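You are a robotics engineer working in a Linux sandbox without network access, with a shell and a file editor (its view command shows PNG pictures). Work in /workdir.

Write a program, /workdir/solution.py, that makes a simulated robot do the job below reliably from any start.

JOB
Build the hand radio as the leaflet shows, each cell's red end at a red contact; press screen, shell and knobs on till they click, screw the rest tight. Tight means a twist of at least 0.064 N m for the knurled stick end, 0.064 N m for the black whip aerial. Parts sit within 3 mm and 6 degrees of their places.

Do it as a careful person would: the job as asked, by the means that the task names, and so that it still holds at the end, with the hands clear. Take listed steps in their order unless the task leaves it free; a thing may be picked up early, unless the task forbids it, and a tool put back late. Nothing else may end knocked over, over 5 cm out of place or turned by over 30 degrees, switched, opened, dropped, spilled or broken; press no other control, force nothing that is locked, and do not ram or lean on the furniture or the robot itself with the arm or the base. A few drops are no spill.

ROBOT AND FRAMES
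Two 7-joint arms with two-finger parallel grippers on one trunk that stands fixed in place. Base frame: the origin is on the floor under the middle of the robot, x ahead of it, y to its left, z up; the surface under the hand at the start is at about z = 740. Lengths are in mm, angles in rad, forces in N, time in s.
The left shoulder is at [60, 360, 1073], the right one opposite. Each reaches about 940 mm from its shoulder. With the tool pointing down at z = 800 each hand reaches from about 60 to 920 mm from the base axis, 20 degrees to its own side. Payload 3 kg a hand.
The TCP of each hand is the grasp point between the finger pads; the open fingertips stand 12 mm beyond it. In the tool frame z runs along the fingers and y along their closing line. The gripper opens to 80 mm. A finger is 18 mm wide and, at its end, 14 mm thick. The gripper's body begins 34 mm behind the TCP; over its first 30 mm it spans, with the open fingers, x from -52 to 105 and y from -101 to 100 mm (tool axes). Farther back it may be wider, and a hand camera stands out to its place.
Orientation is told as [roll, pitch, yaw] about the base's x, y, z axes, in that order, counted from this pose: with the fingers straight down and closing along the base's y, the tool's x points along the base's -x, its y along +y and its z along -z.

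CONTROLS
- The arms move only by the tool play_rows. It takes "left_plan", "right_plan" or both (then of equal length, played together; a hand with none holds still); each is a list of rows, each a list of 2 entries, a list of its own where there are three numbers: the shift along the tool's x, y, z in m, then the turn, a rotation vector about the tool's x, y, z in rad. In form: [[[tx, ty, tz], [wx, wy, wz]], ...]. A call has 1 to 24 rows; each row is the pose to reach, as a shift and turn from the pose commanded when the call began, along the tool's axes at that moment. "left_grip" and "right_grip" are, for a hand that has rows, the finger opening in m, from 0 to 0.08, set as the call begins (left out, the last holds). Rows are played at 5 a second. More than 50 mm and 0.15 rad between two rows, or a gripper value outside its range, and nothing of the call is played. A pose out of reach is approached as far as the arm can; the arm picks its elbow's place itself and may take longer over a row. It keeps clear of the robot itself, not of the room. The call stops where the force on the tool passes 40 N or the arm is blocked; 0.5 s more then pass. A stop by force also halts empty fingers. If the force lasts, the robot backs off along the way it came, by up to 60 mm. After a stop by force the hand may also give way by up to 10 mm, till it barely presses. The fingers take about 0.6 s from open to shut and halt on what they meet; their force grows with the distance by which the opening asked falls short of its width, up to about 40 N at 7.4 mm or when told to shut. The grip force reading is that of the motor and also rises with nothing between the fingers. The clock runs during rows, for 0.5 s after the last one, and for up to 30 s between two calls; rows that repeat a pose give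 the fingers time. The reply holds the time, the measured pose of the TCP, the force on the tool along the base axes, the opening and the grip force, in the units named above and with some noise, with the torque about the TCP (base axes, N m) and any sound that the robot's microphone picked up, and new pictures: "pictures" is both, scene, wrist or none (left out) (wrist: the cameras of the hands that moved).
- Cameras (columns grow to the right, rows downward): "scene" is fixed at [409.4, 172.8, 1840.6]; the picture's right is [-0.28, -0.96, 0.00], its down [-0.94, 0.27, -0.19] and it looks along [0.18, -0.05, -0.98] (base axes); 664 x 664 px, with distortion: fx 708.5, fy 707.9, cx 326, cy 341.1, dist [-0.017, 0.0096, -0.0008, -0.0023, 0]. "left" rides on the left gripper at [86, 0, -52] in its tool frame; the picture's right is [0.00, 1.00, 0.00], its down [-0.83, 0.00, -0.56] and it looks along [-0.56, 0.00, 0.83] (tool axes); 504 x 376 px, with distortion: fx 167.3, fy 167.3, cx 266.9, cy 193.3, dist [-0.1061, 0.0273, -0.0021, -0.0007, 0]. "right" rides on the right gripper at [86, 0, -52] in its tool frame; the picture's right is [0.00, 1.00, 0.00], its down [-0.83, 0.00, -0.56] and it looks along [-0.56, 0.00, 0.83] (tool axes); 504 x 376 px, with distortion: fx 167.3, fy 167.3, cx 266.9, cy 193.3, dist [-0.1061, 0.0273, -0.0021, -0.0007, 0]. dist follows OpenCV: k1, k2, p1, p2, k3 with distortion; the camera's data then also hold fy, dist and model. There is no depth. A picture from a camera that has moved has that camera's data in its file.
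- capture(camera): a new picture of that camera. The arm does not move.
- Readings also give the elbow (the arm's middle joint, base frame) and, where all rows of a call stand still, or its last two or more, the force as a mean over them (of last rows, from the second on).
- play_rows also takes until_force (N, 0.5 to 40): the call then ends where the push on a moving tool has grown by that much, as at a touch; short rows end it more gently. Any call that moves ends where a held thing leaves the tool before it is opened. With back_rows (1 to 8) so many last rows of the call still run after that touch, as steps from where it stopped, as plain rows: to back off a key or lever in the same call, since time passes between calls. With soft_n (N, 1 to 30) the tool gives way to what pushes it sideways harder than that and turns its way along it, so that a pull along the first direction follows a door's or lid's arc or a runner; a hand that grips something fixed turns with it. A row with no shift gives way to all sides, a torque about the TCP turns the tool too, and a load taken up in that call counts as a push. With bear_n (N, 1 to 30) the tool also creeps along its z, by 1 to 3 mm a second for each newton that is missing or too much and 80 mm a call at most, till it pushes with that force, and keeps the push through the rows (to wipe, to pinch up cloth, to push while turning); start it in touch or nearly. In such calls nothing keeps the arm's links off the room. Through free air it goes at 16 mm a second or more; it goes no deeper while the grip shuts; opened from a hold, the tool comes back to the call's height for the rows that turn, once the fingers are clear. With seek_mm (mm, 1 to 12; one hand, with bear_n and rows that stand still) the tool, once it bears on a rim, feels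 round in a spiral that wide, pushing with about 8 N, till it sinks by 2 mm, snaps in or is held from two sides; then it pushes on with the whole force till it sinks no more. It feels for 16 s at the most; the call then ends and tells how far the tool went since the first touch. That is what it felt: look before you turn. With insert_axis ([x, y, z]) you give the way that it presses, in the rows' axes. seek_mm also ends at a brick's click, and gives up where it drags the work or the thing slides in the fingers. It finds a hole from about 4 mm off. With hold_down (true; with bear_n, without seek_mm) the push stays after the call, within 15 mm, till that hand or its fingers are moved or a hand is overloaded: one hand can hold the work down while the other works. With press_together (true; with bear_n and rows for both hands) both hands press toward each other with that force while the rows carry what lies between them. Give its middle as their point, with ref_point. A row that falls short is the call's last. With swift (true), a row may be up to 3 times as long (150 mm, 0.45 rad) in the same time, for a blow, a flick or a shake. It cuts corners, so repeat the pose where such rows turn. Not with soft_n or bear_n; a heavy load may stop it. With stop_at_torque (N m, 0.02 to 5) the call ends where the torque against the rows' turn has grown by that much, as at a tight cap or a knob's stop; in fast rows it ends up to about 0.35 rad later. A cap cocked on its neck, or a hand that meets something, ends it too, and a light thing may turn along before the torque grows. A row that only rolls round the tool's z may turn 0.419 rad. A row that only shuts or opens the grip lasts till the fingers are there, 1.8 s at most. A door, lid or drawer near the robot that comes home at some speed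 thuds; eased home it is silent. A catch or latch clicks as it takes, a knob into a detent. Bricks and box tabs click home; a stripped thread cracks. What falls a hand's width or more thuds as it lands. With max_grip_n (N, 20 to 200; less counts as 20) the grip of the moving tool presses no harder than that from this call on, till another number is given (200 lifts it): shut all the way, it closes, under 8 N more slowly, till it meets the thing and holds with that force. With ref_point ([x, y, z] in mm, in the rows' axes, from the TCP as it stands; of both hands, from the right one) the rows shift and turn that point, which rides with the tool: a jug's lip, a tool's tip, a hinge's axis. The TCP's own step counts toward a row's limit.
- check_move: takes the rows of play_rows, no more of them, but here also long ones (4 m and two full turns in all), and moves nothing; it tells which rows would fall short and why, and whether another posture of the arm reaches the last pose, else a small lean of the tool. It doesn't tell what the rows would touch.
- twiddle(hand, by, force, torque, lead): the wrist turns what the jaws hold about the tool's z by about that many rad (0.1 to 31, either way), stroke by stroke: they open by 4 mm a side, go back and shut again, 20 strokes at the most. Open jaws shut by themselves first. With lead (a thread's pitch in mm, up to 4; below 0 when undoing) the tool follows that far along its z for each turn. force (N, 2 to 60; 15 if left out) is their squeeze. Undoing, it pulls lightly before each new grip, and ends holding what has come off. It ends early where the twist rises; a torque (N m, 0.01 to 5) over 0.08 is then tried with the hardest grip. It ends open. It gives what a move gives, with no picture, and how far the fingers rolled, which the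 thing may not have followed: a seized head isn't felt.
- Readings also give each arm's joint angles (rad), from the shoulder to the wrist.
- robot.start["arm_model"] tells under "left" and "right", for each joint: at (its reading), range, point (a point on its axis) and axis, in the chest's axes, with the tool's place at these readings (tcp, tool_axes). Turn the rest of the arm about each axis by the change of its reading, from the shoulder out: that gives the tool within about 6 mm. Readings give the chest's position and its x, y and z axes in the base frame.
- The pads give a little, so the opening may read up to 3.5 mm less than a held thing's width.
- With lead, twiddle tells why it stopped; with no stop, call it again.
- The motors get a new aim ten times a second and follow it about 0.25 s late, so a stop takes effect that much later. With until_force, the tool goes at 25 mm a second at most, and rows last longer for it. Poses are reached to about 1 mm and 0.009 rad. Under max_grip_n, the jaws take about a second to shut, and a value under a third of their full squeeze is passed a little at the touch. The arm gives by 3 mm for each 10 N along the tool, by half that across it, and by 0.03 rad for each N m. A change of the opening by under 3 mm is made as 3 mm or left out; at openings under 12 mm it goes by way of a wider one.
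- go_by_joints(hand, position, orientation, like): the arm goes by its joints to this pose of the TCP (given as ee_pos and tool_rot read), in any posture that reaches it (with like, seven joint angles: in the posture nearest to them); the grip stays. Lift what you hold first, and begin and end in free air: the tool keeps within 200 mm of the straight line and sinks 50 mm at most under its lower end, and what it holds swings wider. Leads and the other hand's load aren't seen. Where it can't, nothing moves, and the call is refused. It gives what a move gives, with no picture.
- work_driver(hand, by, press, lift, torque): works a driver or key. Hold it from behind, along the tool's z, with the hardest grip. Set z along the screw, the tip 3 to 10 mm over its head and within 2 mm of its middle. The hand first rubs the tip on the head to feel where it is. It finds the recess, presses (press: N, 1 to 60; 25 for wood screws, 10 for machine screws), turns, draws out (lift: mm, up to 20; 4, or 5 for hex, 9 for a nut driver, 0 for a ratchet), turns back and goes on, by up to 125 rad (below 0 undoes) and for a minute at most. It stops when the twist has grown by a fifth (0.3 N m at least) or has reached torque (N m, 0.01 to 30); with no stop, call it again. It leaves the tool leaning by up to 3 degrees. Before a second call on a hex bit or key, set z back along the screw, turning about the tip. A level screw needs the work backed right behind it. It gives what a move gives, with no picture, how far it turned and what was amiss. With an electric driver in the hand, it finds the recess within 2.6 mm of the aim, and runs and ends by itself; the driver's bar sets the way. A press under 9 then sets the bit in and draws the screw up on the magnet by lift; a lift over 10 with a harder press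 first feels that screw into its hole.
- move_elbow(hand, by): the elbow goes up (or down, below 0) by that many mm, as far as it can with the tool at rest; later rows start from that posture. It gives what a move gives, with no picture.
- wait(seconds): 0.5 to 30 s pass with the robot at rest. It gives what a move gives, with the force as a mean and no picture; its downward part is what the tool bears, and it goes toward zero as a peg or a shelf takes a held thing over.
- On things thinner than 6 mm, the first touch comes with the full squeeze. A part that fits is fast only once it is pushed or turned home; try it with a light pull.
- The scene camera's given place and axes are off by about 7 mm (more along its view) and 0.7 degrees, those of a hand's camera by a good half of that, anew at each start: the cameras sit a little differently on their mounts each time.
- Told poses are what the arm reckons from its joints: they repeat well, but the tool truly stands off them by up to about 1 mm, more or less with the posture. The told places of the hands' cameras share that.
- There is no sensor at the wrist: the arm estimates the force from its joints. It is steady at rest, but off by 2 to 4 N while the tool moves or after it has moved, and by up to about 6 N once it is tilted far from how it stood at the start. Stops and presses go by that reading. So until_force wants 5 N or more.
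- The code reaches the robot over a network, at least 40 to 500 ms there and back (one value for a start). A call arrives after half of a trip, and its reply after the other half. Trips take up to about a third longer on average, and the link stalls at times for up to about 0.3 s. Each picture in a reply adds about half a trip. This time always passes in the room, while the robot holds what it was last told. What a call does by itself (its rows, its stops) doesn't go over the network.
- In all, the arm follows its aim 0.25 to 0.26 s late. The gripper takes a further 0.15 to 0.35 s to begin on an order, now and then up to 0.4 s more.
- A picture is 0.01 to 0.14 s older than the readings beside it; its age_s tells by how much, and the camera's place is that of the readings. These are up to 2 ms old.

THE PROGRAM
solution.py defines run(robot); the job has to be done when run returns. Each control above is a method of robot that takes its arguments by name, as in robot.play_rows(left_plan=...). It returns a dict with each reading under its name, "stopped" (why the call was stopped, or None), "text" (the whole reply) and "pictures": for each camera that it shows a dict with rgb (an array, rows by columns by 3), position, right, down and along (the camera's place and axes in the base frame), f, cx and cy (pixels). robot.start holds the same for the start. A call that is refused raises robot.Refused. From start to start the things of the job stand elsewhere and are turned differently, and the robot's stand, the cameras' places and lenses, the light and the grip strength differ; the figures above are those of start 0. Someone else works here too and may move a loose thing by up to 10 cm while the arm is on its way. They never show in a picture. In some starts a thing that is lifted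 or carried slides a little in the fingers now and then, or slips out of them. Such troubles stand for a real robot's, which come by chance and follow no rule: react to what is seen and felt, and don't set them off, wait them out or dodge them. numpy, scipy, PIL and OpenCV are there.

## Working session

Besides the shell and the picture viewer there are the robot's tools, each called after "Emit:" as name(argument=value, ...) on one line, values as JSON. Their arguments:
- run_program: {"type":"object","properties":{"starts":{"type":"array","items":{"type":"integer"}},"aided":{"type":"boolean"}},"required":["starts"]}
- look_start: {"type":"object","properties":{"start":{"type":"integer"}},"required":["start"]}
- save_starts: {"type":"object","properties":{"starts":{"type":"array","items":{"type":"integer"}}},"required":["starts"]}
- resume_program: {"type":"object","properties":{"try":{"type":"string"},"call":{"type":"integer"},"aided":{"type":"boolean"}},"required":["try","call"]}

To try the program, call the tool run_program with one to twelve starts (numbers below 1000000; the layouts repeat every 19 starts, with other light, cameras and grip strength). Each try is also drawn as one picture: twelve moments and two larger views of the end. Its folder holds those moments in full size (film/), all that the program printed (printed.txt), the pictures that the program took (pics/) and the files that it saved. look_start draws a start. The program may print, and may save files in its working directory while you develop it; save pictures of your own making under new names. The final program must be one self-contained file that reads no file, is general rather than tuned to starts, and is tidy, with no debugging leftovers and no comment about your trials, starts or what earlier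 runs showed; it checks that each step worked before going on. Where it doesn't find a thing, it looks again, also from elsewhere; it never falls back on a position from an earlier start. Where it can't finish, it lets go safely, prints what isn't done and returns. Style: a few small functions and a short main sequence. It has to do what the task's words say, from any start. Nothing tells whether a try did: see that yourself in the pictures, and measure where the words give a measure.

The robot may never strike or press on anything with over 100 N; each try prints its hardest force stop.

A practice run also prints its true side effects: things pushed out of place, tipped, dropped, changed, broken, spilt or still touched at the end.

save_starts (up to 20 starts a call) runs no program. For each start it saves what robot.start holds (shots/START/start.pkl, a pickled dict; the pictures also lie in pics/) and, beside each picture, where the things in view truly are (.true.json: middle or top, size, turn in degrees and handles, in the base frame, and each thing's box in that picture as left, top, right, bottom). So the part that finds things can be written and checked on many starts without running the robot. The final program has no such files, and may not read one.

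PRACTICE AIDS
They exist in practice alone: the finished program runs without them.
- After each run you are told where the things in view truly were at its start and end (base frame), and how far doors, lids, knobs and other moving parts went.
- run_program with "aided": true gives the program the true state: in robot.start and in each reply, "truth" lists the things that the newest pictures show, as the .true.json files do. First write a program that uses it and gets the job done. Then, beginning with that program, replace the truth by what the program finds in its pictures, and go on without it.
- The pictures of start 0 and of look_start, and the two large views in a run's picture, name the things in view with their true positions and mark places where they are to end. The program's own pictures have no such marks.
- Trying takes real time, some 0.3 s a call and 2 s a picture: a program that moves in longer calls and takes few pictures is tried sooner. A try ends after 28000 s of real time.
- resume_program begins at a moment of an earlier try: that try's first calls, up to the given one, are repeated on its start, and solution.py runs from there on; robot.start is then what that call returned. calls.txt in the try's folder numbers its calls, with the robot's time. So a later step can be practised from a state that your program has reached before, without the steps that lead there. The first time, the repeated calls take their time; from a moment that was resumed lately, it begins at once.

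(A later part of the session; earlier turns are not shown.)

```bash
cd /workdir && cat src/a_geom.py src/b_kit.py
```

```text
"""Builds the hand radio. Lengths are in mm, angles in rad, poses are 4 x 4 matrices."""
import contextlib
import itertools

import cv2
import numpy as np
from scipy.spatial import cKDTree
from scipy.spatial.transform import Rotation

cv2.setNumThreads(1)
X, Y, Z = np.eye(3)


def note(*words):  # DEV
    pass  # DEV


# ---------------------------------------------------------------- geometry

def pose(at=(0, 0, 0), turn=(0, 0, 0)):
    """A pose from a point and a rotation vector or matrix."""
    T = np.eye(4)
    turn = np.asarray(turn, float)
    T[:3, :3] = turn if turn.ndim == 2 else cv2.Rodrigues(turn)[0]
    T[:3, 3] = at
    return T


def turned(vector):
    return pose(turn=vector)


def inv(T):
    return pose(-T[:3, 3] @ T[:3, :3], T[:3, :3].T)


def apply(T, points):
    return np.asarray(points) @ T[:3, :3].T + T[:3, 3]


def rotvec(T):
    return Rotation.from_matrix(T[:3, :3]).as_rotvec()


def norm(v):
    return np.sqrt(np.sum(np.square(v), -1))


def cross(a, b):
    a, b = np.asarray(a), np.asarray(b)
    return a[..., [1, 2, 0]] * b[..., [2, 0, 1]] - a[..., [2, 0, 1]] * b[..., [1, 2, 0]]


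def unit(v):
    return v / (norm(v)[..., None] + 1e-12)


def swing(a, b):
    """The shortest turn that takes direction a to direction b."""
    axis = cross(a, b)
    return turned(unit(axis if norm(axis) > 1e-9 else cross(a, [.6, .8, .01]))
                  * np.arctan2(norm(axis), np.dot(a, b)))


def nudged(T, step):
    """T shifted by step[:3] and turned about its own origin by step[3:], in the outer axes."""
    return pose(T[:3, 3] + step[:3], turned(step[3:])[:3, :3] @ T[:3, :3])


def lean(T):
    """How far a pose's z stands off the vertical."""
    return np.arccos(min(1, abs(T[2, 2])))


def spread(a, b, gap):
    """Evenly spaced points between a and b."""
    n = max(1, int(round(norm(b - a) / gap)))
    return a + np.outer((np.arange(n) + .5) / n, b - a)


class Solid:
    """An upright convex prism or frustum."""

    def __init__(self, outline, z0, z1, colour, taper=1., is_round=False):
        outline = np.array(outline, float)
        middle, n = outline.mean(0), len(outline)
        self.low = np.c_[outline, np.full(n, z0)]
        self.high = np.c_[middle + (outline - middle) * taper, np.full(n, z1)]
        sides = unit(cross(np.roll(self.low, -1, 0) - self.low, self.high - self.low))
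        self.normals = np.r_[sides, [-Z, Z]]
        self.offsets = np.r_[np.sum(sides * self.low, 1), -z0, z1]
        self.colour, self.is_round = colour, is_round

    def edges(self, gap):
        """Rows of point, direction, the normals of both faces, and whether the edge is sharp."""
        n = len(self.low)
        for i in range(n):
            side, before = self.normals[i], self.normals[i - 1 if i else n - 1]
            for a, b, other in ((self.low[i], self.low[(i + 1) % n], -Z),
                                (self.high[i], self.high[(i + 1) % n], Z),
                                (self.low[i], self.high[i], before)):
                for p in spread(a, b, gap):
                    yield np.r_[p, unit(b - a), side, other, side @ other < .8]

    def skin(self, gap):
        """Rows of point and normal, all over the surface."""
        n = len(self.low)
        for i in range(n):
            j = (i + 1) % n
            for t in spread(np.zeros(1), np.ones(1), gap / norm(self.low[j] - self.low[i])):
                for p in spread(self.low[i] * (1 - t) + self.low[j] * t,
                                self.high[i] * (1 - t) + self.high[j] * t, gap):
                    yield np.r_[p, self.normals[i]]
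        for ring, normal in ((self.low, -Z), (self.high, Z)):
            lo, hi = ring.min(0), ring.max(0)
            for x, y in itertools.product(*(spread(lo[[k]], hi[[k]], gap)[:, 0] for k in (0, 1))):
                if self.holds(np.array([x, y, lo[2]]), .01):
                    yield np.r_[x, y, lo[2], normal]

    def holds(self, points, margin=0.):
        return np.all(points @ self.normals.T < self.offsets + margin, -1)


def box(sx, sy, z0, z1, colour, x=0., y=0., corner=0.):
    signs = np.array([(1, 1), (-1, 1), (-1, -1), (1, -1)])
    half = np.array([sx, sy]) / 2 - corner
    arcs = np.linspace(0, np.pi / 2, 4) if corner else [0.]
    return Solid([(x, y) + s * half + corner * np.array([np.cos(a + k * np.pi / 2), np.sin(a + k * np.pi / 2)])
                  for k, s in enumerate(signs) for a in arcs], z0, z1, colour)


def rod(diameter, z0, z1, colour, x=0., y=0., taper=1.):
    n = 20 if diameter > 10 else 12
    a = np.arange(n) * 2 * np.pi / n
    radius = diameter / (1 + np.cos(np.pi / n))
    return Solid(np.c_[x + radius * np.cos(a), y + radius * np.sin(a)], z0, z1, colour, taper, True)


class Shape:
    """A thing made of solids, with sample points on its edges (or only the top ones) and its surface."""

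    def __init__(self, *solids, gap=2.5, tops=False):
        self.solids = solids
        self.normals = np.vstack([s.normals for s in solids])
        self.offsets = np.concatenate([s.offsets for s in solids])
        self.firsts = np.cumsum([0] + [len(s.offsets) for s in solids[:-1]])
        edge = np.array([(*e, k) for k, s in enumerate(solids) for e in s.edges(gap) if not tops or e[11] > .99])
        self.palette = np.array([s.colour for s in solids])
        self.edge = edge[self.depth(edge[:, :3] + .02 * edge[:, 6:9] + .1 * edge[:, 9:12] * (not tops)) > 0]
        rim = self.edge[:, :3] - .6 * self.edge[:, 6:9] * [1, 1, 0] + .05 * self.edge[:, 9:12]
        self.edge = np.c_[self.edge, (self.depth(rim) < 0) & (np.abs(self.edge[:, 11]) > .99)]
        for s in solids:
            same = s.holds(rim) & (self.palette[self.edge[:, 13].astype(int)] == s.colour) & (self.edge[:, 14] > 0)
            self.edge, rim = self.edge[~same], rim[~same]
        skin, colours = map(np.array, zip(*((p, s.colour) for s in solids for p in s.skin(1.6 * gap))))
        bare = self.depth(skin[:, :3] + .05 * skin[:, 3:]) > 0
        self.skin, self.colours = skin[bare], colours[bare]
        self.corners = np.vstack([np.r_[s.low, s.high] for s in solids])
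        self.middle = (self.corners.min(0) + self.corners.max(0)) / 2
        self.size = np.ptp(self.corners, axis=0).max()
        dots = np.r_[self.edge[:, :3], self.skin[:, :3]]
        self.dots = dots[np.unique(np.round(dots / gap), axis=0, return_index=True)[1]]

    def depth(self, points):
        """About how far each point lies outside the shape; below 0 inside."""
        return np.maximum.reduceat(points @ self.normals.T - self.offsets, self.firsts, -1).min(-1)

    def hides(self, points, eye):
        """Whether the shape stands between each point and the eye."""
        rate = (eye - points) @ self.normals.T
        t = (self.offsets - .15 - points @ self.normals.T) / np.where(np.abs(rate) < 1e-9, 1e-9, rate)
        return np.any(np.maximum.reduceat(np.where(rate < 0, t, 0), self.firsts, 1).clip(0)
                      < np.minimum.reduceat(np.where(rate > -1e-9, t, 1), self.firsts, 1).clip(max=1), 1)

    def outline(self, T, eye):
        """The edge points in view from the eye, the outward direction across the edge, and the colour inside."""
        local, e = apply(inv(T), eye), self.edge
        side, cap = (np.sum((local - e[:, :3]) * e[:, k:k + 3], 1) > 0 for k in (6, 9))
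        cap &= e[:, 14] == 0
        e = np.c_[e, side ^ cap][np.where(e[:, 12] > 0, side | cap, side ^ cap)]
        e = e[~self.hides(e[:, :3], local)]
        across = unit(cross(local - e[:, :3], e[:, 3:6]))
        across *= np.sign(np.sum(across * (e[:, 6:9] + e[:, 9:12] * e[:, 15:]), 1))[:, None]
        return apply(T, e[:, :3]), across @ T[:3, :3].T, self.palette[e[:, 13].astype(int)]
from a_geom import *  # DEV


# ---------------------------------------------------------------- the kit
# Seats are told in the tray's frame: its origin is on the mat under the middle of the lower shell,
# x runs from the cells to the aerial, y to the left.

class Kind:
    """A sort of part: its shape, symmetry and ways to rest. It is gripped by its first solid, or else by a spare."""

    def __init__(self, name, shape, fold, rests, *spare, lifts=(0,)):
        self.name, self.shape, self.fold, self.lifts = name, shape, fold, lifts
        self.handles = shape.solids[0], *spare
        colour = max(sorted(set(shape.colours)), key=list(shape.colours).count)
        self.telltale = None if colour in ("steel", "khaki") else colour
        self.twins = [turned(Z * 2 * np.pi * k / fold) for k in range(fold)]
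        self.rests = [swing(unit(np.array(up, float)), Z) for up in rests]

    def apart(self, A, B):
        """About how far two poses of such a part lie from each other."""
        middle, turn = self.shape.middle, A[:3, :3].T @ B[:3, :3]
        cosine = turn[2, 2] if self.fold == ROUND else max(np.sum(turn * twin[:3, :3]) - 1 for twin in self.twins) / 2
        return norm(apply(A, middle) - apply(B, middle)) + np.arccos(np.clip(cosine, -1, 1)) * self.shape.size / 2


def gimbal(colour):
    return Kind(colour + " gimbal", Shape(
        box(43.6, 43.6, 0, 25, colour), rod(38, 25, 31.3, colour), rod(31, 31.3, 31.4, "any"),
        rod(6.5, 31.4, 38.4, "any"), rod(4, 38.4, 47.4, "steel"), gap=3), 4, [Z, X], rod(38, 25, 31.3, colour))


ROUND = 24
CELL = Kind("cell", Shape(rod(18, 0, 56.4, "teal"), rod(18, 56.4, 64, "red"), rod(14.5, -.1, 0, "any"),
                          rod(8, 64, 64.6, "any")), ROUND, [X])
SENDER = Kind("sender", Shape(box(15.6, 35.6, 0, 23.6, "steel"), rod(8, 23.6, 31.6, "brass"),
                              rod(5.8, 31.6, 40.4, "brass")), 2, [Z, X, Y, (.94, 0, -.34)], rod(7, 23.6, 40, "brass"))
SPEAKER = Kind("speaker", Shape(rod(17.8, 0, 17.5, "black"), rod(18, 15, 17.6, "steel")), ROUND, [Z, X, -Z])
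BOARD = Kind("board", Shape(box(14, 30, 1.4, 10.4, "any", x=13), box(62, 42, 0, 1.4, "green", corner=2.5),
                            box(6, 17.5, 1.4, 9.6, "black", x=-10)), 1, [Z], lifts=(0, 7))
SCREEN = Kind("screen", Shape(box(27.6, 39.6, 15, 24, "black"), box(14, 26, 0, 15, "black"),
                              box(23, 35, 24, 24.1, "mint")), 2, [Z, X, Y, (.9, 0, .43), (0, .9, .43), -Z],
              box(14, 26, 0, 15, "black"))
POT = Kind("pot", Shape(box(17.8, 21.8, 0, 21.6, "khaki"), rod(6, 23.5, 37, "steel"), rod(8.4, 21.6, 23.5, "steel"),
                        rod(6, 37, 42, "steel", taper=.4)), 2, [Z, X, Y], rod(6, 23.5, 37, "steel"))
RED_GIMBAL, BLUE_GIMBAL = gimbal("red"), gimbal("blue")
SHELL = Kind("upper shell", Shape(
    box(19.4, 12, 23.6, 40, "white", x=20.8), box(120.3, 176.3, 0, 23.6, "white", corner=9),
    box(29, 41, 23.6, 23.7, "any", x=-9), rod(13, 23.6, 23.7, "any", x=45),
    *(rod(d, 23.6, 23.7, "any", x, i * y) for d, x, y in ((39, 0, 50), (9, 42, 58)) for i in (1, -1)), gap=4), 1, [Z])
KNOB = Kind("knob", Shape(rod(19.9, 0, 13.9, "orange"), rod(6, -.1, 0, "bore"), gap=2), ROUND, [Z, X, -Z])
STICK = Kind("stick end", Shape(rod(11.5, 0, 17.1, "steel"), rod(4.4, -.1, 0, "bore"), gap=1.6), ROUND, [X, Z, -Z])
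AERIAL = Kind("aerial", Shape(
    rod(12.4, 46, 60, "black"), rod(12.4, 13, 46, "black"), rod(10.4, 0, 13, "any"),
    rod(12.4, 60, 77.5, "black", taper=.83), rod(10.3, 77.5, 81, "black", taper=.73)), ROUND, [Z, X],
    rod(12.4, 13, 60, "black"))

CLICKED, SCREWED = (SCREEN, SHELL, KNOB), (STICK, AERIAL)
DULL = [AERIAL, SCREEN, SPEAKER, SENDER, POT, POT, STICK, STICK]
STOCK = [SHELL, RED_GIMBAL, BLUE_GIMBAL, BOARD, CELL, CELL, KNOB, KNOB] + DULL

MAT = box(280, 780, -9, 0, "mat")
TABLE_Z = -9
TABLE = box(790, 1220, -40, TABLE_Z, "wood", x=-20, y=15)
LEAFLET = Shape(box(2, 420, 0, 297, "white"), gap=15)
LEAFLET_AT = pose((168, 0, -5), Y * np.pi / 6)
POCKETS = [(0, 50, 22.4, 22.4, 10.4, 12.6), (0, -50, 22.4, 22.4, 10.4, 12.6), (42, 58, 9.4, 11.4, 7.4, 11.6),
           (42, -58, 9.4, 11.4, 7.4, 11.6), (45, 0, 8.4, 18.4, 7.4, 12.5)]
SIGNS = list(itertools.product((1, -1), repeat=2))
BRACKETS = [box(*size, 4, top, "mark", x + i * (hx + 2.4 - size[0] / 2), y + j * (hy + 2.4 - size[1] / 2))
            for x, y, hx, hy, arm, top in POCKETS for i, j in SIGNS for size in ((arm, 2.4), (2.4, arm))]
GUARDS = [box(2.4, 6, 4, 16.5, "mark", -44 + i * 10.65, j * y) for i, j in SIGNS for y in (24.5, 72.5)]
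POSTS = [rod(6.7, 4, 8.5, "mark", 1.5 + i * 25.5, i * 14) for i in (1, -1)] + [rod(22.7, 4, 10.7, "mark", x=-43)]
MARKS = Shape(*BRACKETS, *GUARDS, *POSTS, tops=True)
TRAY = Shape(*MARKS.solids, box(120, 176, 0, 4, "grey", corner=8),
             *(box(3, 170, 4, 11.4, "grey", x=i * 58.5) for i in (1, -1)),
             *(box(114, 3, 4, 11.4, "grey", y=i * 86.5) for i in (1, -1)),
             *(box(12, 2.4, 4, 20, "grey", -44, i * y) for i in (1, -1) for y in (14.3, 82.7)),
             *(box(3, 10, 4, 16, "grey", x, i * y) for i in (1, -1) for x, y in ((55.5, 30), (-55.5, 59))),
             *(box(10, 3, 4, 16, "grey", 0, i * 83.5) for i in (1, -1)))
HOLDERS = Shape(*(box(4, 6, 0, 11, "wood", x + i * 11.5, 305 + j * 25) for x in (-61, -106) for i, j in SIGNS),
                *(rod(3, 0, 9, "black", -110, y) for y in (-172, -214)),
                *(box(8, 40, 0, 6, "wood", x=i * 64.5) for i in (1, -1)),
                *(box(30, 8, 0, 6, "wood", y=i * 92.5) for i in (1, -1)))


class Part:
    """One part, where it was last seen."""

    def __init__(self, kind, T, score):
        self.kind, self.T, self.score, self.seated = kind, T, score, False

    def overlaps(self, other):
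        return np.mean(other.kind.shape.depth(apply(inv(other.T) @ self.T, self.kind.shape.dots)) < 1) > .15

    @property
    def middle(self):
        return apply(self.T, self.kind.shape.middle)


class Bench:
    """What stands on the table."""

    def __init__(self, tray):
        self.tray, self.leaflet, self.parts, self.scene = tray, tray @ LEAFLET_AT, [], None

    def loose(self):
        return [part for part in self.parts if not part.seated]

    def missing(self):
        kinds = list(STOCK)
        for part in self.parts:
            kinds.remove(part.kind)
        return kinds

    def ground(self, points, margin=0.):
        """The height of the mat or the table under each point."""
        p = np.abs(apply(inv(self.tray), points)[..., :2])
        return self.tray[2, 3] + np.where(np.all(p < MAT.low[0, :2] + margin, -1), 0, TABLE_Z)

    def hover(self, shape, T, shifts=np.zeros(3)):
        """How far a thing, at each of the shifts, is above the ground under it."""
        points = apply(T, shape.dots)
        low = points[np.argsort(points[:, 2])[:np.sum(points[:, 2] < points[:, 2].min() - TABLE_Z)]]
        points = low[::len(low) // 60 + 1] + shifts[..., None, :]
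        return np.min(points[..., 2] - self.ground(points, -1), -1)

    def perch(self, spot, radius):
        """How high above the mat the radio reaches around a spot."""
        points = np.vstack([apply(T, shape.dots) for shape, T in [(TRAY, self.tray), *self.seated()]])
        return np.max(points[norm((points - spot)[:, :2]) < radius, 2] - self.tray[2, 3], initial=0)

    def seated(self):
        return [(part.kind.shape, part.T) for part in self.parts if part.seated]

    def from_leaflet(self, points):
        p = apply(inv(self.leaflet), points)
        return np.maximum(-p[..., 0] - 1, np.maximum(np.abs(p[..., 1]) - 210, p[..., 2] - 297))

    def room(self, points):
        """The distance of each point from the leaflet, the walls, and the ground with what may yet stand on it."""
        unknown = max((kind.shape.corners[:, 2].max() for kind in self.missing()), default=0)
        walls = np.min(TABLE.low[0, :2] + 25 - apply(inv(self.tray), points)[..., :2], -1)
        return np.min([points[..., 2] - self.ground(points, 1.5) - unknown, self.from_leaflet(points) - 4, walls], 0)

    def table(self, gap):
        """A grid of points a little above the table, the mat and the radio, and which of them are not too far out."""
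        x, y = np.meshgrid(*(np.arange(a, b, gap) for a, b in zip(TABLE.low[2, :2], TABLE.low[0, :2])), indexing="ij")
        points = apply(self.tray, np.stack([x, y, 0 * x], -1))
        points[..., 2] = self.ground(points) + 9
        over = (np.abs(x) < 62) & (np.abs(y) < 90)
        points[over, 2] += [.7 * self.perch(point, 8) for point in points[over]]
        return points, (self.from_leaflet(points) > 8) & (x < 300) & (np.abs(y - 15) < 590)

    def things(self, but=None):
        """The shapes and poses of all that stands up from the mat and the table."""
        return [(TRAY, self.tray), (HOLDERS, self.tray)] + [(p.kind.shape, p.T) for p in self.parts if p is not but]

    def neighbours(self, point, but=None):
        return [(shape, T) for shape, T in self.things(but)
                if norm(apply(T, shape.middle) - point) < 65 + shape.size / 2]

    def cloud(self, but=None):
        return np.vstack([apply(T, shape.dots) for shape, T in self.things(but)])
```

```bash
cd /workdir && cat src/c_see.py
```

```text
from b_kit import *  # DEV


# ---------------------------------------------------------------- pictures

DOWN = np.diag([-1., 1, -1, 1])
BOX_POINTS = np.array([p for p in itertools.product((-1, 1), (-1, 0, 1), (-1, 1))])


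def hand_boxes(opening, stroke=0.):
    """Middles and half sizes of the hand's boxes in the tool's frame; first the fingers, which open by a stroke."""
    a, b = opening / 2, (opening + stroke) / 2
    boxes = np.array([(-9, 9, a, b + 14, -9, 12), (-9, 9, -b - 14, -a, -9, 12),
                      (-11, 11, a + 3, b + 26, -34, -9), (-11, 11, -b - 26, -a - 3, -34, -9),
                      (-32, 32, -101, 101, -100, -34), (-52, 52, -101, 101, -160, -43),
                      (72, 96, -16, 16, -70, -47), (50, 112, -16, 16, -110, -64)], float)
    return (boxes[:, ::2] + boxes[:, 1::2]) / 2, (boxes[:, 1::2] - boxes[:, ::2]) / 2


def camera_pose(picture):
    axes = np.transpose([picture["right"], picture["down"], picture["along"]])
    return pose(picture["position"], Rotation.from_matrix(axes).as_matrix())


def lookup(image, pixels):
    """The image's values at any array of pixel positions."""
    flat = pixels.reshape(-1, 2).astype(np.float32)
    rows = np.pad(flat, ((0, 256 - len(flat) % 256), (0, 0))).reshape(-1, 256, 2)
    values = cv2.remap(image, rows, None, cv2.INTER_LINEAR).reshape(-1, *image.shape[2:])
    return values[:len(flat)].reshape(pixels.shape[:-1] + image.shape[2:])


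# Ranges of log(red / green), log(blue / green) and log(brightness).
COLOURS = {
    "teal": (-2, -.55, -.2, .1, 0, 9), "red": (.6, 3, -.33, .3, 0, 9), "orange": (.4, 1.3, -1.3, -.38, 0, 9),
    "green": (-1.2, -.33, -.9, -.25, 0, 9), "blue": (-1, -.1, .45, 2, 0, 9), "brass": (.12, .5, -2, -.6, 0, 9),
    "mint": (-.26, .02, -.42, -.08, 3.9, 9), "white": (-.08, .08, -.13, .05, 4.9, 9),
    "black": (-.4, .3, -.4, .35, 0, 3.8), "steel": (-.4, .25, -.45, .3, 3.8, 9), "khaki": (0, .3, -.7, -.15, 3.6, 9)}


class View:
    """A picture, with the pose of its camera and of the hand that carries it."""

    def __init__(self, picture, camera, tool=None, opening=80.):
        self.picture, self.camera, self.tool = picture, camera, tool
        self.image = cv2.GaussianBlur(picture["rgb"].astype(np.float32), (0, 0), .6)
        self.maps = {}
        self.free = np.zeros(self.image.shape[:2], np.uint8)
        self.free[3:-3 if tool is None else 318, 3:-3] = 1
        if tool is not None:
            for middle, half in list(zip(*hand_boxes(opening)))[:4]:
                self.cover(self.free, apply(tool, middle + half * BOX_POINTS))

    @property
    def eye(self):
        return self.camera[:3, 3]

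    def project(self, points):
        c, p = (points - self.eye) @ self.camera[:3, :3], self.picture
        x, y = (np.clip(c[..., k] / np.maximum(c[..., 2], 1e-3), -3, 3) for k in (0, 1))
        k1, k2, p1, p2, k3 = p["dist"]
        r = x * x + y * y
        g = 1 + r * (k1 + r * (k2 + r * k3))
        return np.stack([p["f"] * (x * g + 2 * p1 * x * y + p2 * (r + 2 * x * x)) + p["cx"],
                         p["fy"] * (y * g + p1 * (r + 2 * y * y) + 2 * p2 * x * y) + p["cy"]], -1)

    def cover(self, mask, points):
        """Clears from a mask the pixels of the convex thing that these points span, and a rim around."""
        points = points[(points - self.eye) @ self.camera[:3, 2] > .4 * norm(points - self.eye)]
        if len(points):
            hull = cv2.convexHull(np.rint(self.project(points)).astype(np.int32))
            cv2.polylines(cv2.fillConvexPoly(mask, hull, 0), [hull], True, 0, 4)

    def shows(self, points):
        return lookup(self.free, self.project(points)) > 0

    def colours(self, points):
        return lookup(self.image, self.project(points))

    def likeness(self, colour):
        """For each pixel, 0 to 255: how well it fits the colour's name."""
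        if colour not in self.maps:
            r, g, b = cv2.split(cv2.log(self.image + 10))
            low, high = np.reshape(COLOURS[colour], (3, 2)).T.tolist()
            miss = sum(np.square((v - v.clip(lo, hi)) / soft)
                       for v, lo, hi, soft in zip((r - g, b - g, (r + g + b) / 3), low, high, (.08, .08, .25)))
            self.maps[colour] = (255 / (1 + miss) ** 2).astype(np.uint8)
        return self.maps[colour]

    def slopes(self):
        """For each of eight directions and each pixel, 0 to 255: how clearly an edge runs across it there."""
        if "slopes" not in self.maps:
            gx, gy = (cv2.Sobel(self.image, -1, k, 1 - k, scale=1 / 8) for k in (1, 0))
            xx, xy, yy = (cv2.transform(a * b, np.ones((1, 3))) for a, b in ((gx, gx), (gx, gy), (gy, gy)))
            contrast = np.sqrt((xx + yy) / (cv2.transform(self.image, np.ones((1, 3)) / 3) + 10)) / 1.2
            clear = np.clip(contrast * 1.6 - .3, 0, 1) * (contrast > .7 * cv2.dilate(contrast, None)) * self.free
            angle = np.arctan2(2 * xy, xx - yy)
            self.maps["slopes"] = np.array([cv2.blur(cv2.dilate(
                (255 * clear * np.clip(2.2 * np.cos(angle - k * np.pi / 4) - 1.05, 0, 1)).astype(np.uint8),
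                None), (3, 3)) for k in range(8)])
        return self.maps["slopes"]

    def edges(self, points, across, colours, reach):
        """Seeks an edge near each point: how far it lies across (px), the mm per pixel, and how clear it is."""
        pixels = self.project(points)
        along = unit(self.project(points + .3 * cross(unit(points - self.eye), across)) - pixels)
        way = (self.project(points + .3 * across) - pixels) / .3
        way -= along * np.sum(way * along, 1)[:, None]
        k = np.arange(-int(2 * reach) - 2, int(2 * reach) + 3) / 2
        line = pixels[:, None] + k[:, None] * unit(way)[:, None]
        profile = sum(lookup(self.image, line + s * along[:, None]) for s in (-1, 0, 1)) / 3
        step = profile[:, 2:] - profile[:, :-2]
        step = np.where(colours[:, None] == "mark", np.maximum(0, -step.sum(2)) / 1.7, norm(step))
        a, b, c = step[:, :-2], step[:, 1:-1], step[:, 2:]
        contrast = b / (np.sqrt(profile[:, 2:-2].mean(2) + 10) * 1.2) * ((b >= a) & (b > c))
        hue = np.ones_like(contrast)
        for colour in set(colours) & set(COLOURS):
            inside = (line[:, 2:-2] - 1.8 * unit(way)[:, None])[colours == colour]
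            hue[colours == colour] = .3 + .7 * lookup(self.likeness(colour), inside) / 255
        merit = np.minimum(contrast, 1 + .2 * contrast) * hue * np.exp(-(k[2:-2] / reach) ** 2)
        i = np.arange(len(b)), merit.argmax(1)
        offset = k[2:-2][i[1]] + np.clip(.25 * (a - c)[i] / np.minimum((a - 2 * b + c)[i], -1e-6), -.25, .25)
        return offset, 1 / (norm(way) + 1e-6), np.clip(contrast[i] * 1.6 - .3, 0, 1) * hue[i]


# ---------------------------------------------------------------- fitting shapes to pictures

ANY_WAY = np.array([20, 20, 20, .5, .5, .5])
ON_LEVEL = np.array([20, 20, .15, 1e-5, 1e-5, .5])


def unhidden(view, points, others):
    """Which points the view shows with none of the other things, given as shape and pose, before them."""
    seen = view.shows(points)
    for shape, T in others:
        seen &= ~shape.hides(apply(inv(T), points), apply(inv(T), view.eye))
    return seen


def sightings(view, shape, T, reach, others=()):
    """The shape's edges as found in a view: points, directions across (px per mm), offsets (px), weights."""
    points, across, colours = shape.outline(T, view.eye)
    seen = unhidden(view, points, others)
    offset, scale, weight = view.edges(points[seen], across[seen], colours[seen], reach)
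    return points[seen], across[seen] / scale[:, None], offset, weight


def robust_step(J, offset, weight, width, give, strayed):
    """The step that explains most offsets; `give` is how far each unknown may stray from its first guess."""
    step = np.zeros(J.shape[1])
    for _ in range(4):
        w = weight / (1 + ((offset - J @ step) / width) ** 2) ** 2
        step = np.linalg.solve((J.T * w) @ J + np.diag(give ** -2.), (J.T * w) @ offset - strayed / give ** 2)
    return step


def fit(shape, T, views, give=ANY_WAY, reaches=(3, 2, 2, 1.5, 1.2, 1.2), others=()):
    """The pose near T at which the shape's edges lie on those in the views, and the share that does."""
    strayed, pivot = np.zeros(6), shape.middle
    for reach in reaches:
        found = [sightings(view, shape, T, reach, others) for view in views]
        points, across, offset, weight = map(np.concatenate, zip(*found))
        J = np.c_[across, cross(points - apply(T, pivot), across)]
        step = robust_step(J, offset, weight, reach * .7, give, strayed)
        strayed += step
        T = nudged(T @ pose(pivot), step) @ pose(-pivot)
    return T, np.sum(weight * np.exp(-((offset - J @ step) / .8) ** 2)) / (len(weight) + 5)


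def plan_view(view, T, half, gap):
    """The colours of the plane z = 0 of T as seen from above, and where the view shows it."""
    x, y = np.meshgrid(*(np.arange(-h, h + gap / 2, gap) for h in half), indexing="ij")
    points = apply(T, np.stack([x, y, 0 * x], -1))
    return view.colours(points), view.shows(points)


def find_mat(views, height):
    """A first guess at the tray's frame, from the blue mat on the table; None if no mat shows."""
    level, best = pose((600, 0, height - TABLE_Z)), (1500, None)
    for turn in np.arange(-.5, .51, .025):
        frame, votes = level @ turned(Z * turn), 0
        for view in views:
            rgb, seen = plan_view(view, frame, (400, 700), 5)
            blueness = np.log((rgb[..., 2] + 5) / (rgb[..., 0] + 5))
            votes = votes + seen * ((blueness > .25) - 1. * (blueness < -.15))
        sums = cv2.boxFilter(np.clip(votes, -1, 1), -1, (157, 57), normalize=False)
        i, j = np.unravel_index(sums.argmax(), sums.shape)
        if sums.max() > best[0]:
            best = sums.max(), frame @ pose((i * 5 - 400, j * 5 - 700, 0))
    return best[1]


def spot_marks(view, tray):
    """How well, and how far shifted in the tray's plane, a view shows the white marks of the tray."""
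    x, y = np.meshgrid(np.arange(-58., 59), np.arange(-86., 87), indexing="ij")
    marks = np.any([s.holds(np.stack([x, y, 0 * x + 10], -1), .3) for s in BRACKETS], 0)
    rgb, seen = plan_view(view, tray @ pose(Z * 9.5), (88, 116), 1)
    grey = np.log(rgb.min(2) + 10)
    grey = np.clip(grey - cv2.GaussianBlur(grey, (0, 0), 4), -.4, .4) * seen
    likeness = cv2.matchTemplate(grey, cv2.GaussianBlur(marks.astype(np.float32), (0, 0), 1), cv2.TM_CCOEFF_NORMED)
    return likeness.max(), np.subtract(np.unravel_index(likeness.argmax(), likeness.shape), 30)


def calibrate(views, tray, distant):
    """From views of the empty tray: its pose, the camera's true mount on the hand, and the share of edges met."""
    mount, trials = inv(views[0].tool) @ views[0].camera, []
    for rise, turn in itertools.product((-8, -4, 0, 4, 8), (-.03, 0, .03)):
        guess = tray @ pose(Z * rise, Z * turn)
        likeness, shifts = zip(*(spot_marks(view, guess) for view in views))
        trials.append((sum(likeness), guess, rise, shifts))
    _, guess, rise, shifts = max(trials, key=lambda trial: trial[0])
    rows = [np.c_[-guess[:3, :3].T @ view.camera[:3, :3], np.eye(3)[:, :2]] for view in views]
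    step = robust_step(np.vstack(rows), np.c_[shifts, [rise] * len(views)].ravel(), 1, 10,
                       np.array([5, 5, 5, 50, 50.]), 0)
    tray, mount, strayed = guess @ pose((*step[3:], -rise)), mount @ pose(step[:3]), np.zeros(12)
    give = np.array([20, 20, 2, 1e-5, 1e-5, .1, 8, 8, 8, .02, .02, .02])
    for reach in (3, 3, 2.5, 2, 2, 2, 1.5, 1.2, 1.2):
        rows = []
        for view in views + [view for view in distant if reach < 3 and norm(view.eye - tray[:3, 3]) < 330]:
            view.camera = view.tool @ mount
            points, across, offset, weight = sightings(view, MARKS, tray, reach)
            R = view.camera[:3, :3]
            rows.append(np.c_[across, cross(points - tray[:3, 3], across),
                              -across @ R, -cross(points - view.eye, across) @ R, offset, weight])
        J, offset, weight = np.split(np.vstack(rows), [12, 13], 1)
        step = robust_step(J, offset[:, 0], weight[:, 0], reach * .7, give, strayed)
        strayed += step
        tray, mount = nudged(tray, step[:6]), mount @ pose(step[6:9], step[9:])
    return tray, mount, np.mean(weight * np.exp(-(offset / .8) ** 2))


# ---------------------------------------------------------------- finding parts

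def facing(shape, T, view):
    """The surface points of known colour that face a view, and their colours."""
    skin, eye = shape.skin, apply(inv(T), view.eye)
    seen = (np.sum(unit(eye - skin[:, :3]) * skin[:, 3:], 1) > .2) & np.isin(shape.colours, list(COLOURS))
    seen[seen] = ~shape.hides(skin[seen, :3], eye)
    return apply(T, skin[seen, :3]), shape.colours[seen]


def hue_share(shape, T, views, others=()):
    """How much of the shape's surface shows the right colour; each of its colours has a say."""
    shares = {}
    for view in views:
        points, colours = facing(shape, T, view)
        seen = unhidden(view, points, others)
        for colour in set(colours[seen]):
            pixels = view.project(points[seen & (colours == colour)])
            shares.setdefault(colour, []).extend(lookup(view.likeness(colour), pixels) / 255)
    if not shares:
        return 0
    return np.exp(np.average([np.log(np.mean(share) + .01) for share in shares.values()],
                             weights=[len(share) ** .5 for share in shares.values()]))


def shift_scores(shape, T, views, shifts):
    """How well each of the shifts lays the shape on the edges and colours in the views."""
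    edge, hue = 0, 0
    for view in views:
        height, width = view.free.shape
        middle = apply(T, shape.middle)
        slide = np.rint(view.project(middle + shifts) - view.project(middle)).astype(int) @ [1, width]
        points, across, _ = (rows[::len(rows) // 50 + 1] for rows in shape.outline(T, view.eye))
        skin, colours = (rows[::len(rows) // 25 + 1] for rows in facing(shape, T, view))
        pixels = view.project(np.r_[points, points + cross(unit(points - view.eye), across), skin])
        index, n = np.rint(pixels).astype(int).clip(0, [width - 1, height - 1]) @ [1, width], len(points)
        du, dv = (pixels[n:2 * n] - pixels[:n]).T
        layer = np.rint(np.arctan2(du, -dv) * 8 / np.pi).astype(int) % 8
        edge += view.slopes().take((index[:n] + layer * height * width)[:, None] + slide, mode="clip").sum(0) / (n + 1)
        hue += sum(view.likeness(colour).take(index[2 * n:][colours == colour, None] + slide, mode="clip").sum(0)
                   for colour in set(colours)) / (len(colours) + 1)
    return edge * (hue / len(views) + 60) / len(views) / 255 / 315


def best_shift(shape, T, views, shifts):
    scores = shift_scores(shape, T, views, shifts)
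    return scores.max(), pose(shifts[scores.argmax()]) @ T


def postures(kind, spot, bench):
    """Every way in which a part may rest at a spot: level, or leaning on the edge of the mat."""
    local, leans = apply(inv(bench.tray), spot), [np.eye(4)]
    outside = np.abs(local[:2]) - MAT.low[0, :2]
    for k in (0, 1):
        if abs(outside[k]) < kind.shape.size / 2 + 8 and outside[1 - k] < 15:
            axis = cross(Z, bench.tray[:3, k]) * np.sign(local[k])
            leans += [turned(axis * angle) for angle in (.17, .34, .6) if np.sin(angle) * kind.shape.size < 19]
    count = 36 if kind.shape.size > 40 else 24
    for rest, lean in itertools.product(kind.rests, leans):
        for k in range(-(-count // kind.fold) if abs(rest[2, 2]) > .99 else count):
            yield pose(spot) @ lean @ turned(Z * 2 * np.pi * k / count) @ rest @ pose(-kind.shape.middle)


def levelled(kind, T):
    """The nearest pose in which the part would rest on level ground, and by how much that turns it."""
    up = max((rest[2, :3] @ twin[:3, :3] for rest in kind.rests for twin in kind.twins), key=lambda u: u @ T[2, :3])
    if kind.fold == ROUND and abs(up[2]) < .1:
        up = unit(T[2, :3] * [1, 1, 0])
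    turn = rotvec(swing(T[:3, :3] @ up, Z))
    return nudged(T @ pose(kind.shape.middle), np.r_[0, 0, 0, turn]) @ pose(-kind.shape.middle), norm(turn)


def judge(kind, T, views, bench, but=None):
    """Fits a resting part from a first guess, level if it can be. Small parts score less, as they fit by chance."""
    shape, middle = kind.shape, apply(T, kind.shape.middle)
    others, perch = bench.neighbours(middle, but), bench.perch(middle, shape.size / 2)
    free, share = fit(shape, T, views, others=others)
    fits = [(free, share, .85)] * int(perch > 0 or levelled(kind, free)[1] * shape.size > 3)
    for guess in T, free:
        level, turn = levelled(kind, guess)
        if turn < .15 or turn * shape.size <= 3:
            drop = min((bench.hover(shape, level) - lift for lift in kind.lifts), key=abs)
            fits.append((*fit(shape, pose(-Z * drop) @ level, views, ON_LEVEL, others=others), 1))
    T, share, trust = max(fits, key=lambda f: f[1] * f[2])
    height = bench.hover(shape, T)
    afloat = min(abs(height - lift) for lift in (*kind.lifts, np.clip(height, 0, perch)))
    share *= trust * (.25 + .75 * hue_share(shape, T, views, others)) / (1 + (afloat / 5) ** 2)
    return Part(kind, T, share * min(1, shape.size / 40) ** .3)


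def disc(radius, count=8):
    steps = np.linspace(-radius, radius, 2 * count + 1)
    return np.array([(x, y, 0) for x in steps for y in steps if np.hypot(x, y) < radius * 1.05])


def resting_guesses(kind, spot, views, bench):
    """Scores and poses for a part that rests on the mat or the table near a spot."""
    grid = disc(9 + kind.shape.size / 8)
    for T, lift in itertools.product(postures(kind, spot, bench), kind.lifts):
        yield best_shift(kind.shape, T, views, grid + np.outer(lift - bench.hover(kind.shape, T, grid), Z))


def tumbled_guesses(kind, spot, views, bench):
    """Scores and poses for a part that lies any way near a spot, also on top of the radio."""
    perch = bench.perch(spot, kind.shape.size / 2 + 8)
    grid = np.vstack([disc(11 + kind.shape.size / 8) + Z * z for z in np.arange(-6, 7, 2) * min(1, .15 + perch)])
    for tilt in np.linspace(0, np.pi, 13):
        rolls = max(1, round(24 * np.sin(tilt) / kind.fold))
        for roll, spin in itertools.product(np.arange(rolls) / rolls / kind.fold, np.arange(24) / 24):
            T = pose(spot, Z * spin * 2 * np.pi) @ turned(Y * tilt) @ turned(Z * roll * 2 * np.pi)
            T = T @ pose(-kind.shape.middle)
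            for lift in np.arange(6 * (perch > 0), perch + 7, 14) - bench.hover(kind.shape, T):
                yield best_shift(kind.shape, pose(Z * lift) @ T, views, grid)


def match(kind, spot, views, bench, but=None, guess=resting_guesses):
    """The best fit of a kind of part near a spot, apart from the known parts."""
    spot = np.r_[spot[:2], bench.ground(spot) + 10]
    around = spot + Z * bench.perch(spot, 12) + BOX_POINTS * [kind.shape.size / 3, kind.shape.size / 3, 6]
    views = [view for view in views if unhidden(view, around, bench.neighbours(spot, but)).mean() > .6]
    views = sorted(views, key=lambda view: norm(view.eye - spot))[:3]
    guesses, picked = sorted(guess(kind, spot, views, bench) if views else (), key=lambda g: -g[0]), []
    known = [part for part in bench.parts if part is not but and norm(part.middle - spot) < 130]
    for score, T in guesses:
        if (len(picked) < (6 if guess is resting_guesses else 20) and score > .7 * guesses[0][0]
                and all(kind.apart(T, P) > 3 for P in picked) and not any(map(Part(kind, T, 0).overlaps, known))):
            picked.append(T)
    parts = [judge(kind, T, views, bench, but) for T in picked]
    return max(parts, key=lambda part: part.score, default=Part(kind, pose(spot), 0))


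def aligned(view, bench):
    """A distant view with its camera's pose corrected, so that it shows the parts where they are known to be."""
    turns = disc(.04, 26) @ view.camera[:3, :3].T
    scores = sum(shift_scores(part.kind.shape, part.T, [view], cross(part.middle - view.eye, turns))
                 * part.kind.shape.size ** .5 * view.shows(part.middle) for part in bench.parts)
    view = View(view.picture, nudged(view.camera, np.r_[0, 0, 0, turns[np.argmax(scores)]]))
    for reach in (5, 5, 4, 3, 2, 2):
        found = [sightings(view, part.kind.shape, part.T, reach) for part in bench.parts]
        points, across, offset, weight = map(np.concatenate, zip(*found))
        J = -np.c_[across, cross(points - view.eye, across)]
        view.camera = nudged(view.camera, robust_step(J, offset, weight, reach * .7, np.repeat([3, .005], 3), 0))
    note("scene", np.max(scores), np.median(scores), np.mean(weight * np.exp(-offset ** 2)))  # DEV
    return view


def changes(before, after):
    """For each pixel, 0 to 1: how plainly two views from one camera differ."""
    a, b = (cv2.log(view.image + 20) for view in (before, after))
    b -= np.median(b - a, (0, 1))
    change = sum(np.maximum(0, np.maximum(p - cv2.dilate(q, None), cv2.erode(q, None) - p)) for p, q in ((a, b), (b, a)))
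    return np.clip(norm(change) / .3 - .17, 0, 1) * after.free


def changed_spots(change, view, bench):
    """The places on the bench that have changed most, the plainest first."""
    points, shown = bench.table(3)
    evidence, spots = cv2.GaussianBlur(lookup(change, view.project(points)) * shown, (0, 0), 3), []
    while len(spots) < 7 and evidence.max() > .04:
        near = norm((points - points.reshape(-1, 3)[evidence.argmax()])[..., :2]) < 42
        spots.append(np.average(points[near], 0, evidence[near]))
        note("change", spots[-1], evidence.max())  # DEV
        evidence[near | (norm(points - spots[-1]) < 50)] = 0
    return spots


class Survey:
    """Where on the table some views show things that are not known yet."""

    def __init__(self, views, bench):
        (self.points, self.open), self.layers = bench.table(4), []
        border = np.vstack([spread(a, b, 20) for a, b in zip(MAT.low, np.roll(MAT.low, -1, 0))])
        border = apply(bench.tray, border[:, None] + [0, 0, 4.5] + BOX_POINTS * [1, 1, 4.5])
        for view in views:
            distance, busy = norm(self.points - view.eye), view.slopes().max(0)
            near = distance < 420
            for a, b in zip(border, np.roll(border, -1, 0)):
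                view.cover(busy, np.r_[a, b])
            self.layers.append((view, view.free.copy(), busy, near, view.project(self.points[near]),
                                (200 / distance[near]) ** 2))
        for shape, T in bench.things() + [(LEAFLET, bench.leaflet)]:
            self.explain(shape, T)

    def explain(self, shape, T):
        """Leaves a known thing out from now on."""
        for points in [np.r_[s.low, s.high] for s in shape.solids] if shape is HOLDERS else [shape.dots]:
            for view, free, *_ in self.layers:
                view.cover(free, apply(T, points))

    def spot(self, kind, tried):
        """The likeliest place for a kind of part, away from those tried; None if there is none."""
        sums, weights = np.zeros(self.open.shape), np.full(self.open.shape, .2)
        for view, free, busy, near, pixels, weight in self.layers:
            image = cv2.GaussianBlur((view.likeness(kind.telltale) if kind.telltale else busy) * free, (0, 0), 2)
            weight = weight * (lookup(free, pixels) > 0)
            sums[near] += weight * np.log1p(lookup(image, pixels) / 20)
            weights[near] += weight
        evidence = cv2.GaussianBlur(np.expm1(sums / weights) * self.open, (0, 0), kind.shape.size / 18)
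        for spot in tried:
            evidence[norm(self.points - spot) < 12 + kind.shape.size / 4] = 0
        if evidence.max() > (.5 if kind.telltale else 1.5):
            return self.points.reshape(-1, 3)[evidence.argmax()]


def find_leaflet(views, bench):
    """The pose at which the leaflet's lower edges best part the paper from the wood around it."""
    edge = LEAFLET.edge[(LEAFLET.edge[:, 0] < 0) & (LEAFLET.edge[:, 2] < 130), :3]
    inward = unit(np.clip(edge, (-1, -209, 1), (-1, 209, 297)) - edge)
    steps = itertools.product(range(-15, 16, 3), range(-81, 82, 3), [0], [0], [0], np.arange(-5, 6) * .014)
    poses, scores = np.array([nudged(bench.leaflet, np.array(step)) for step in steps]), 0
    inside, outside = ((edge + gap * inward) @ poses[:, :3, :3].transpose(0, 2, 1) + poses[:, None, :3, 3]
                       for gap in (3, -3))
    for view in views:
        blueness = np.log((view.image[..., 2] + 5) / (view.image[..., 0] + 5)).clip(-.5, 0)
        a, b = (lookup(blueness, view.project(points)) for points in (inside, outside))
        scores += np.sum((a - b).clip(-.15, .15) * view.shows(inside) * view.shows(outside), 1)
    return fit(LEAFLET, poses[scores.argmax()], views, ON_LEVEL, (1.5, 1.2, 1.2))[0]


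def drift(view, anchors, others):
    """By how much a view shows things, given as shape and pose, shifted from where they are known to be."""
    shift = np.zeros(3)
    for reach in (2.5, 2, 1.5, 1.2):
        moved = [(shape, pose(shift) @ T) for shape, T in anchors]
        found = [sightings(view, shape, T, reach, others + moved[:k] + moved[k + 1:])
                 for k, (shape, T) in enumerate(moved)]
        _, across, offset, weight = map(np.concatenate, zip(*found))
        shift += robust_step(across, offset, weight, reach * .7, np.array([2, 2, .15]), shift)
    return shift, np.sum(weight * np.exp(-(offset / .8) ** 2)) / (len(weight) + 5)
```

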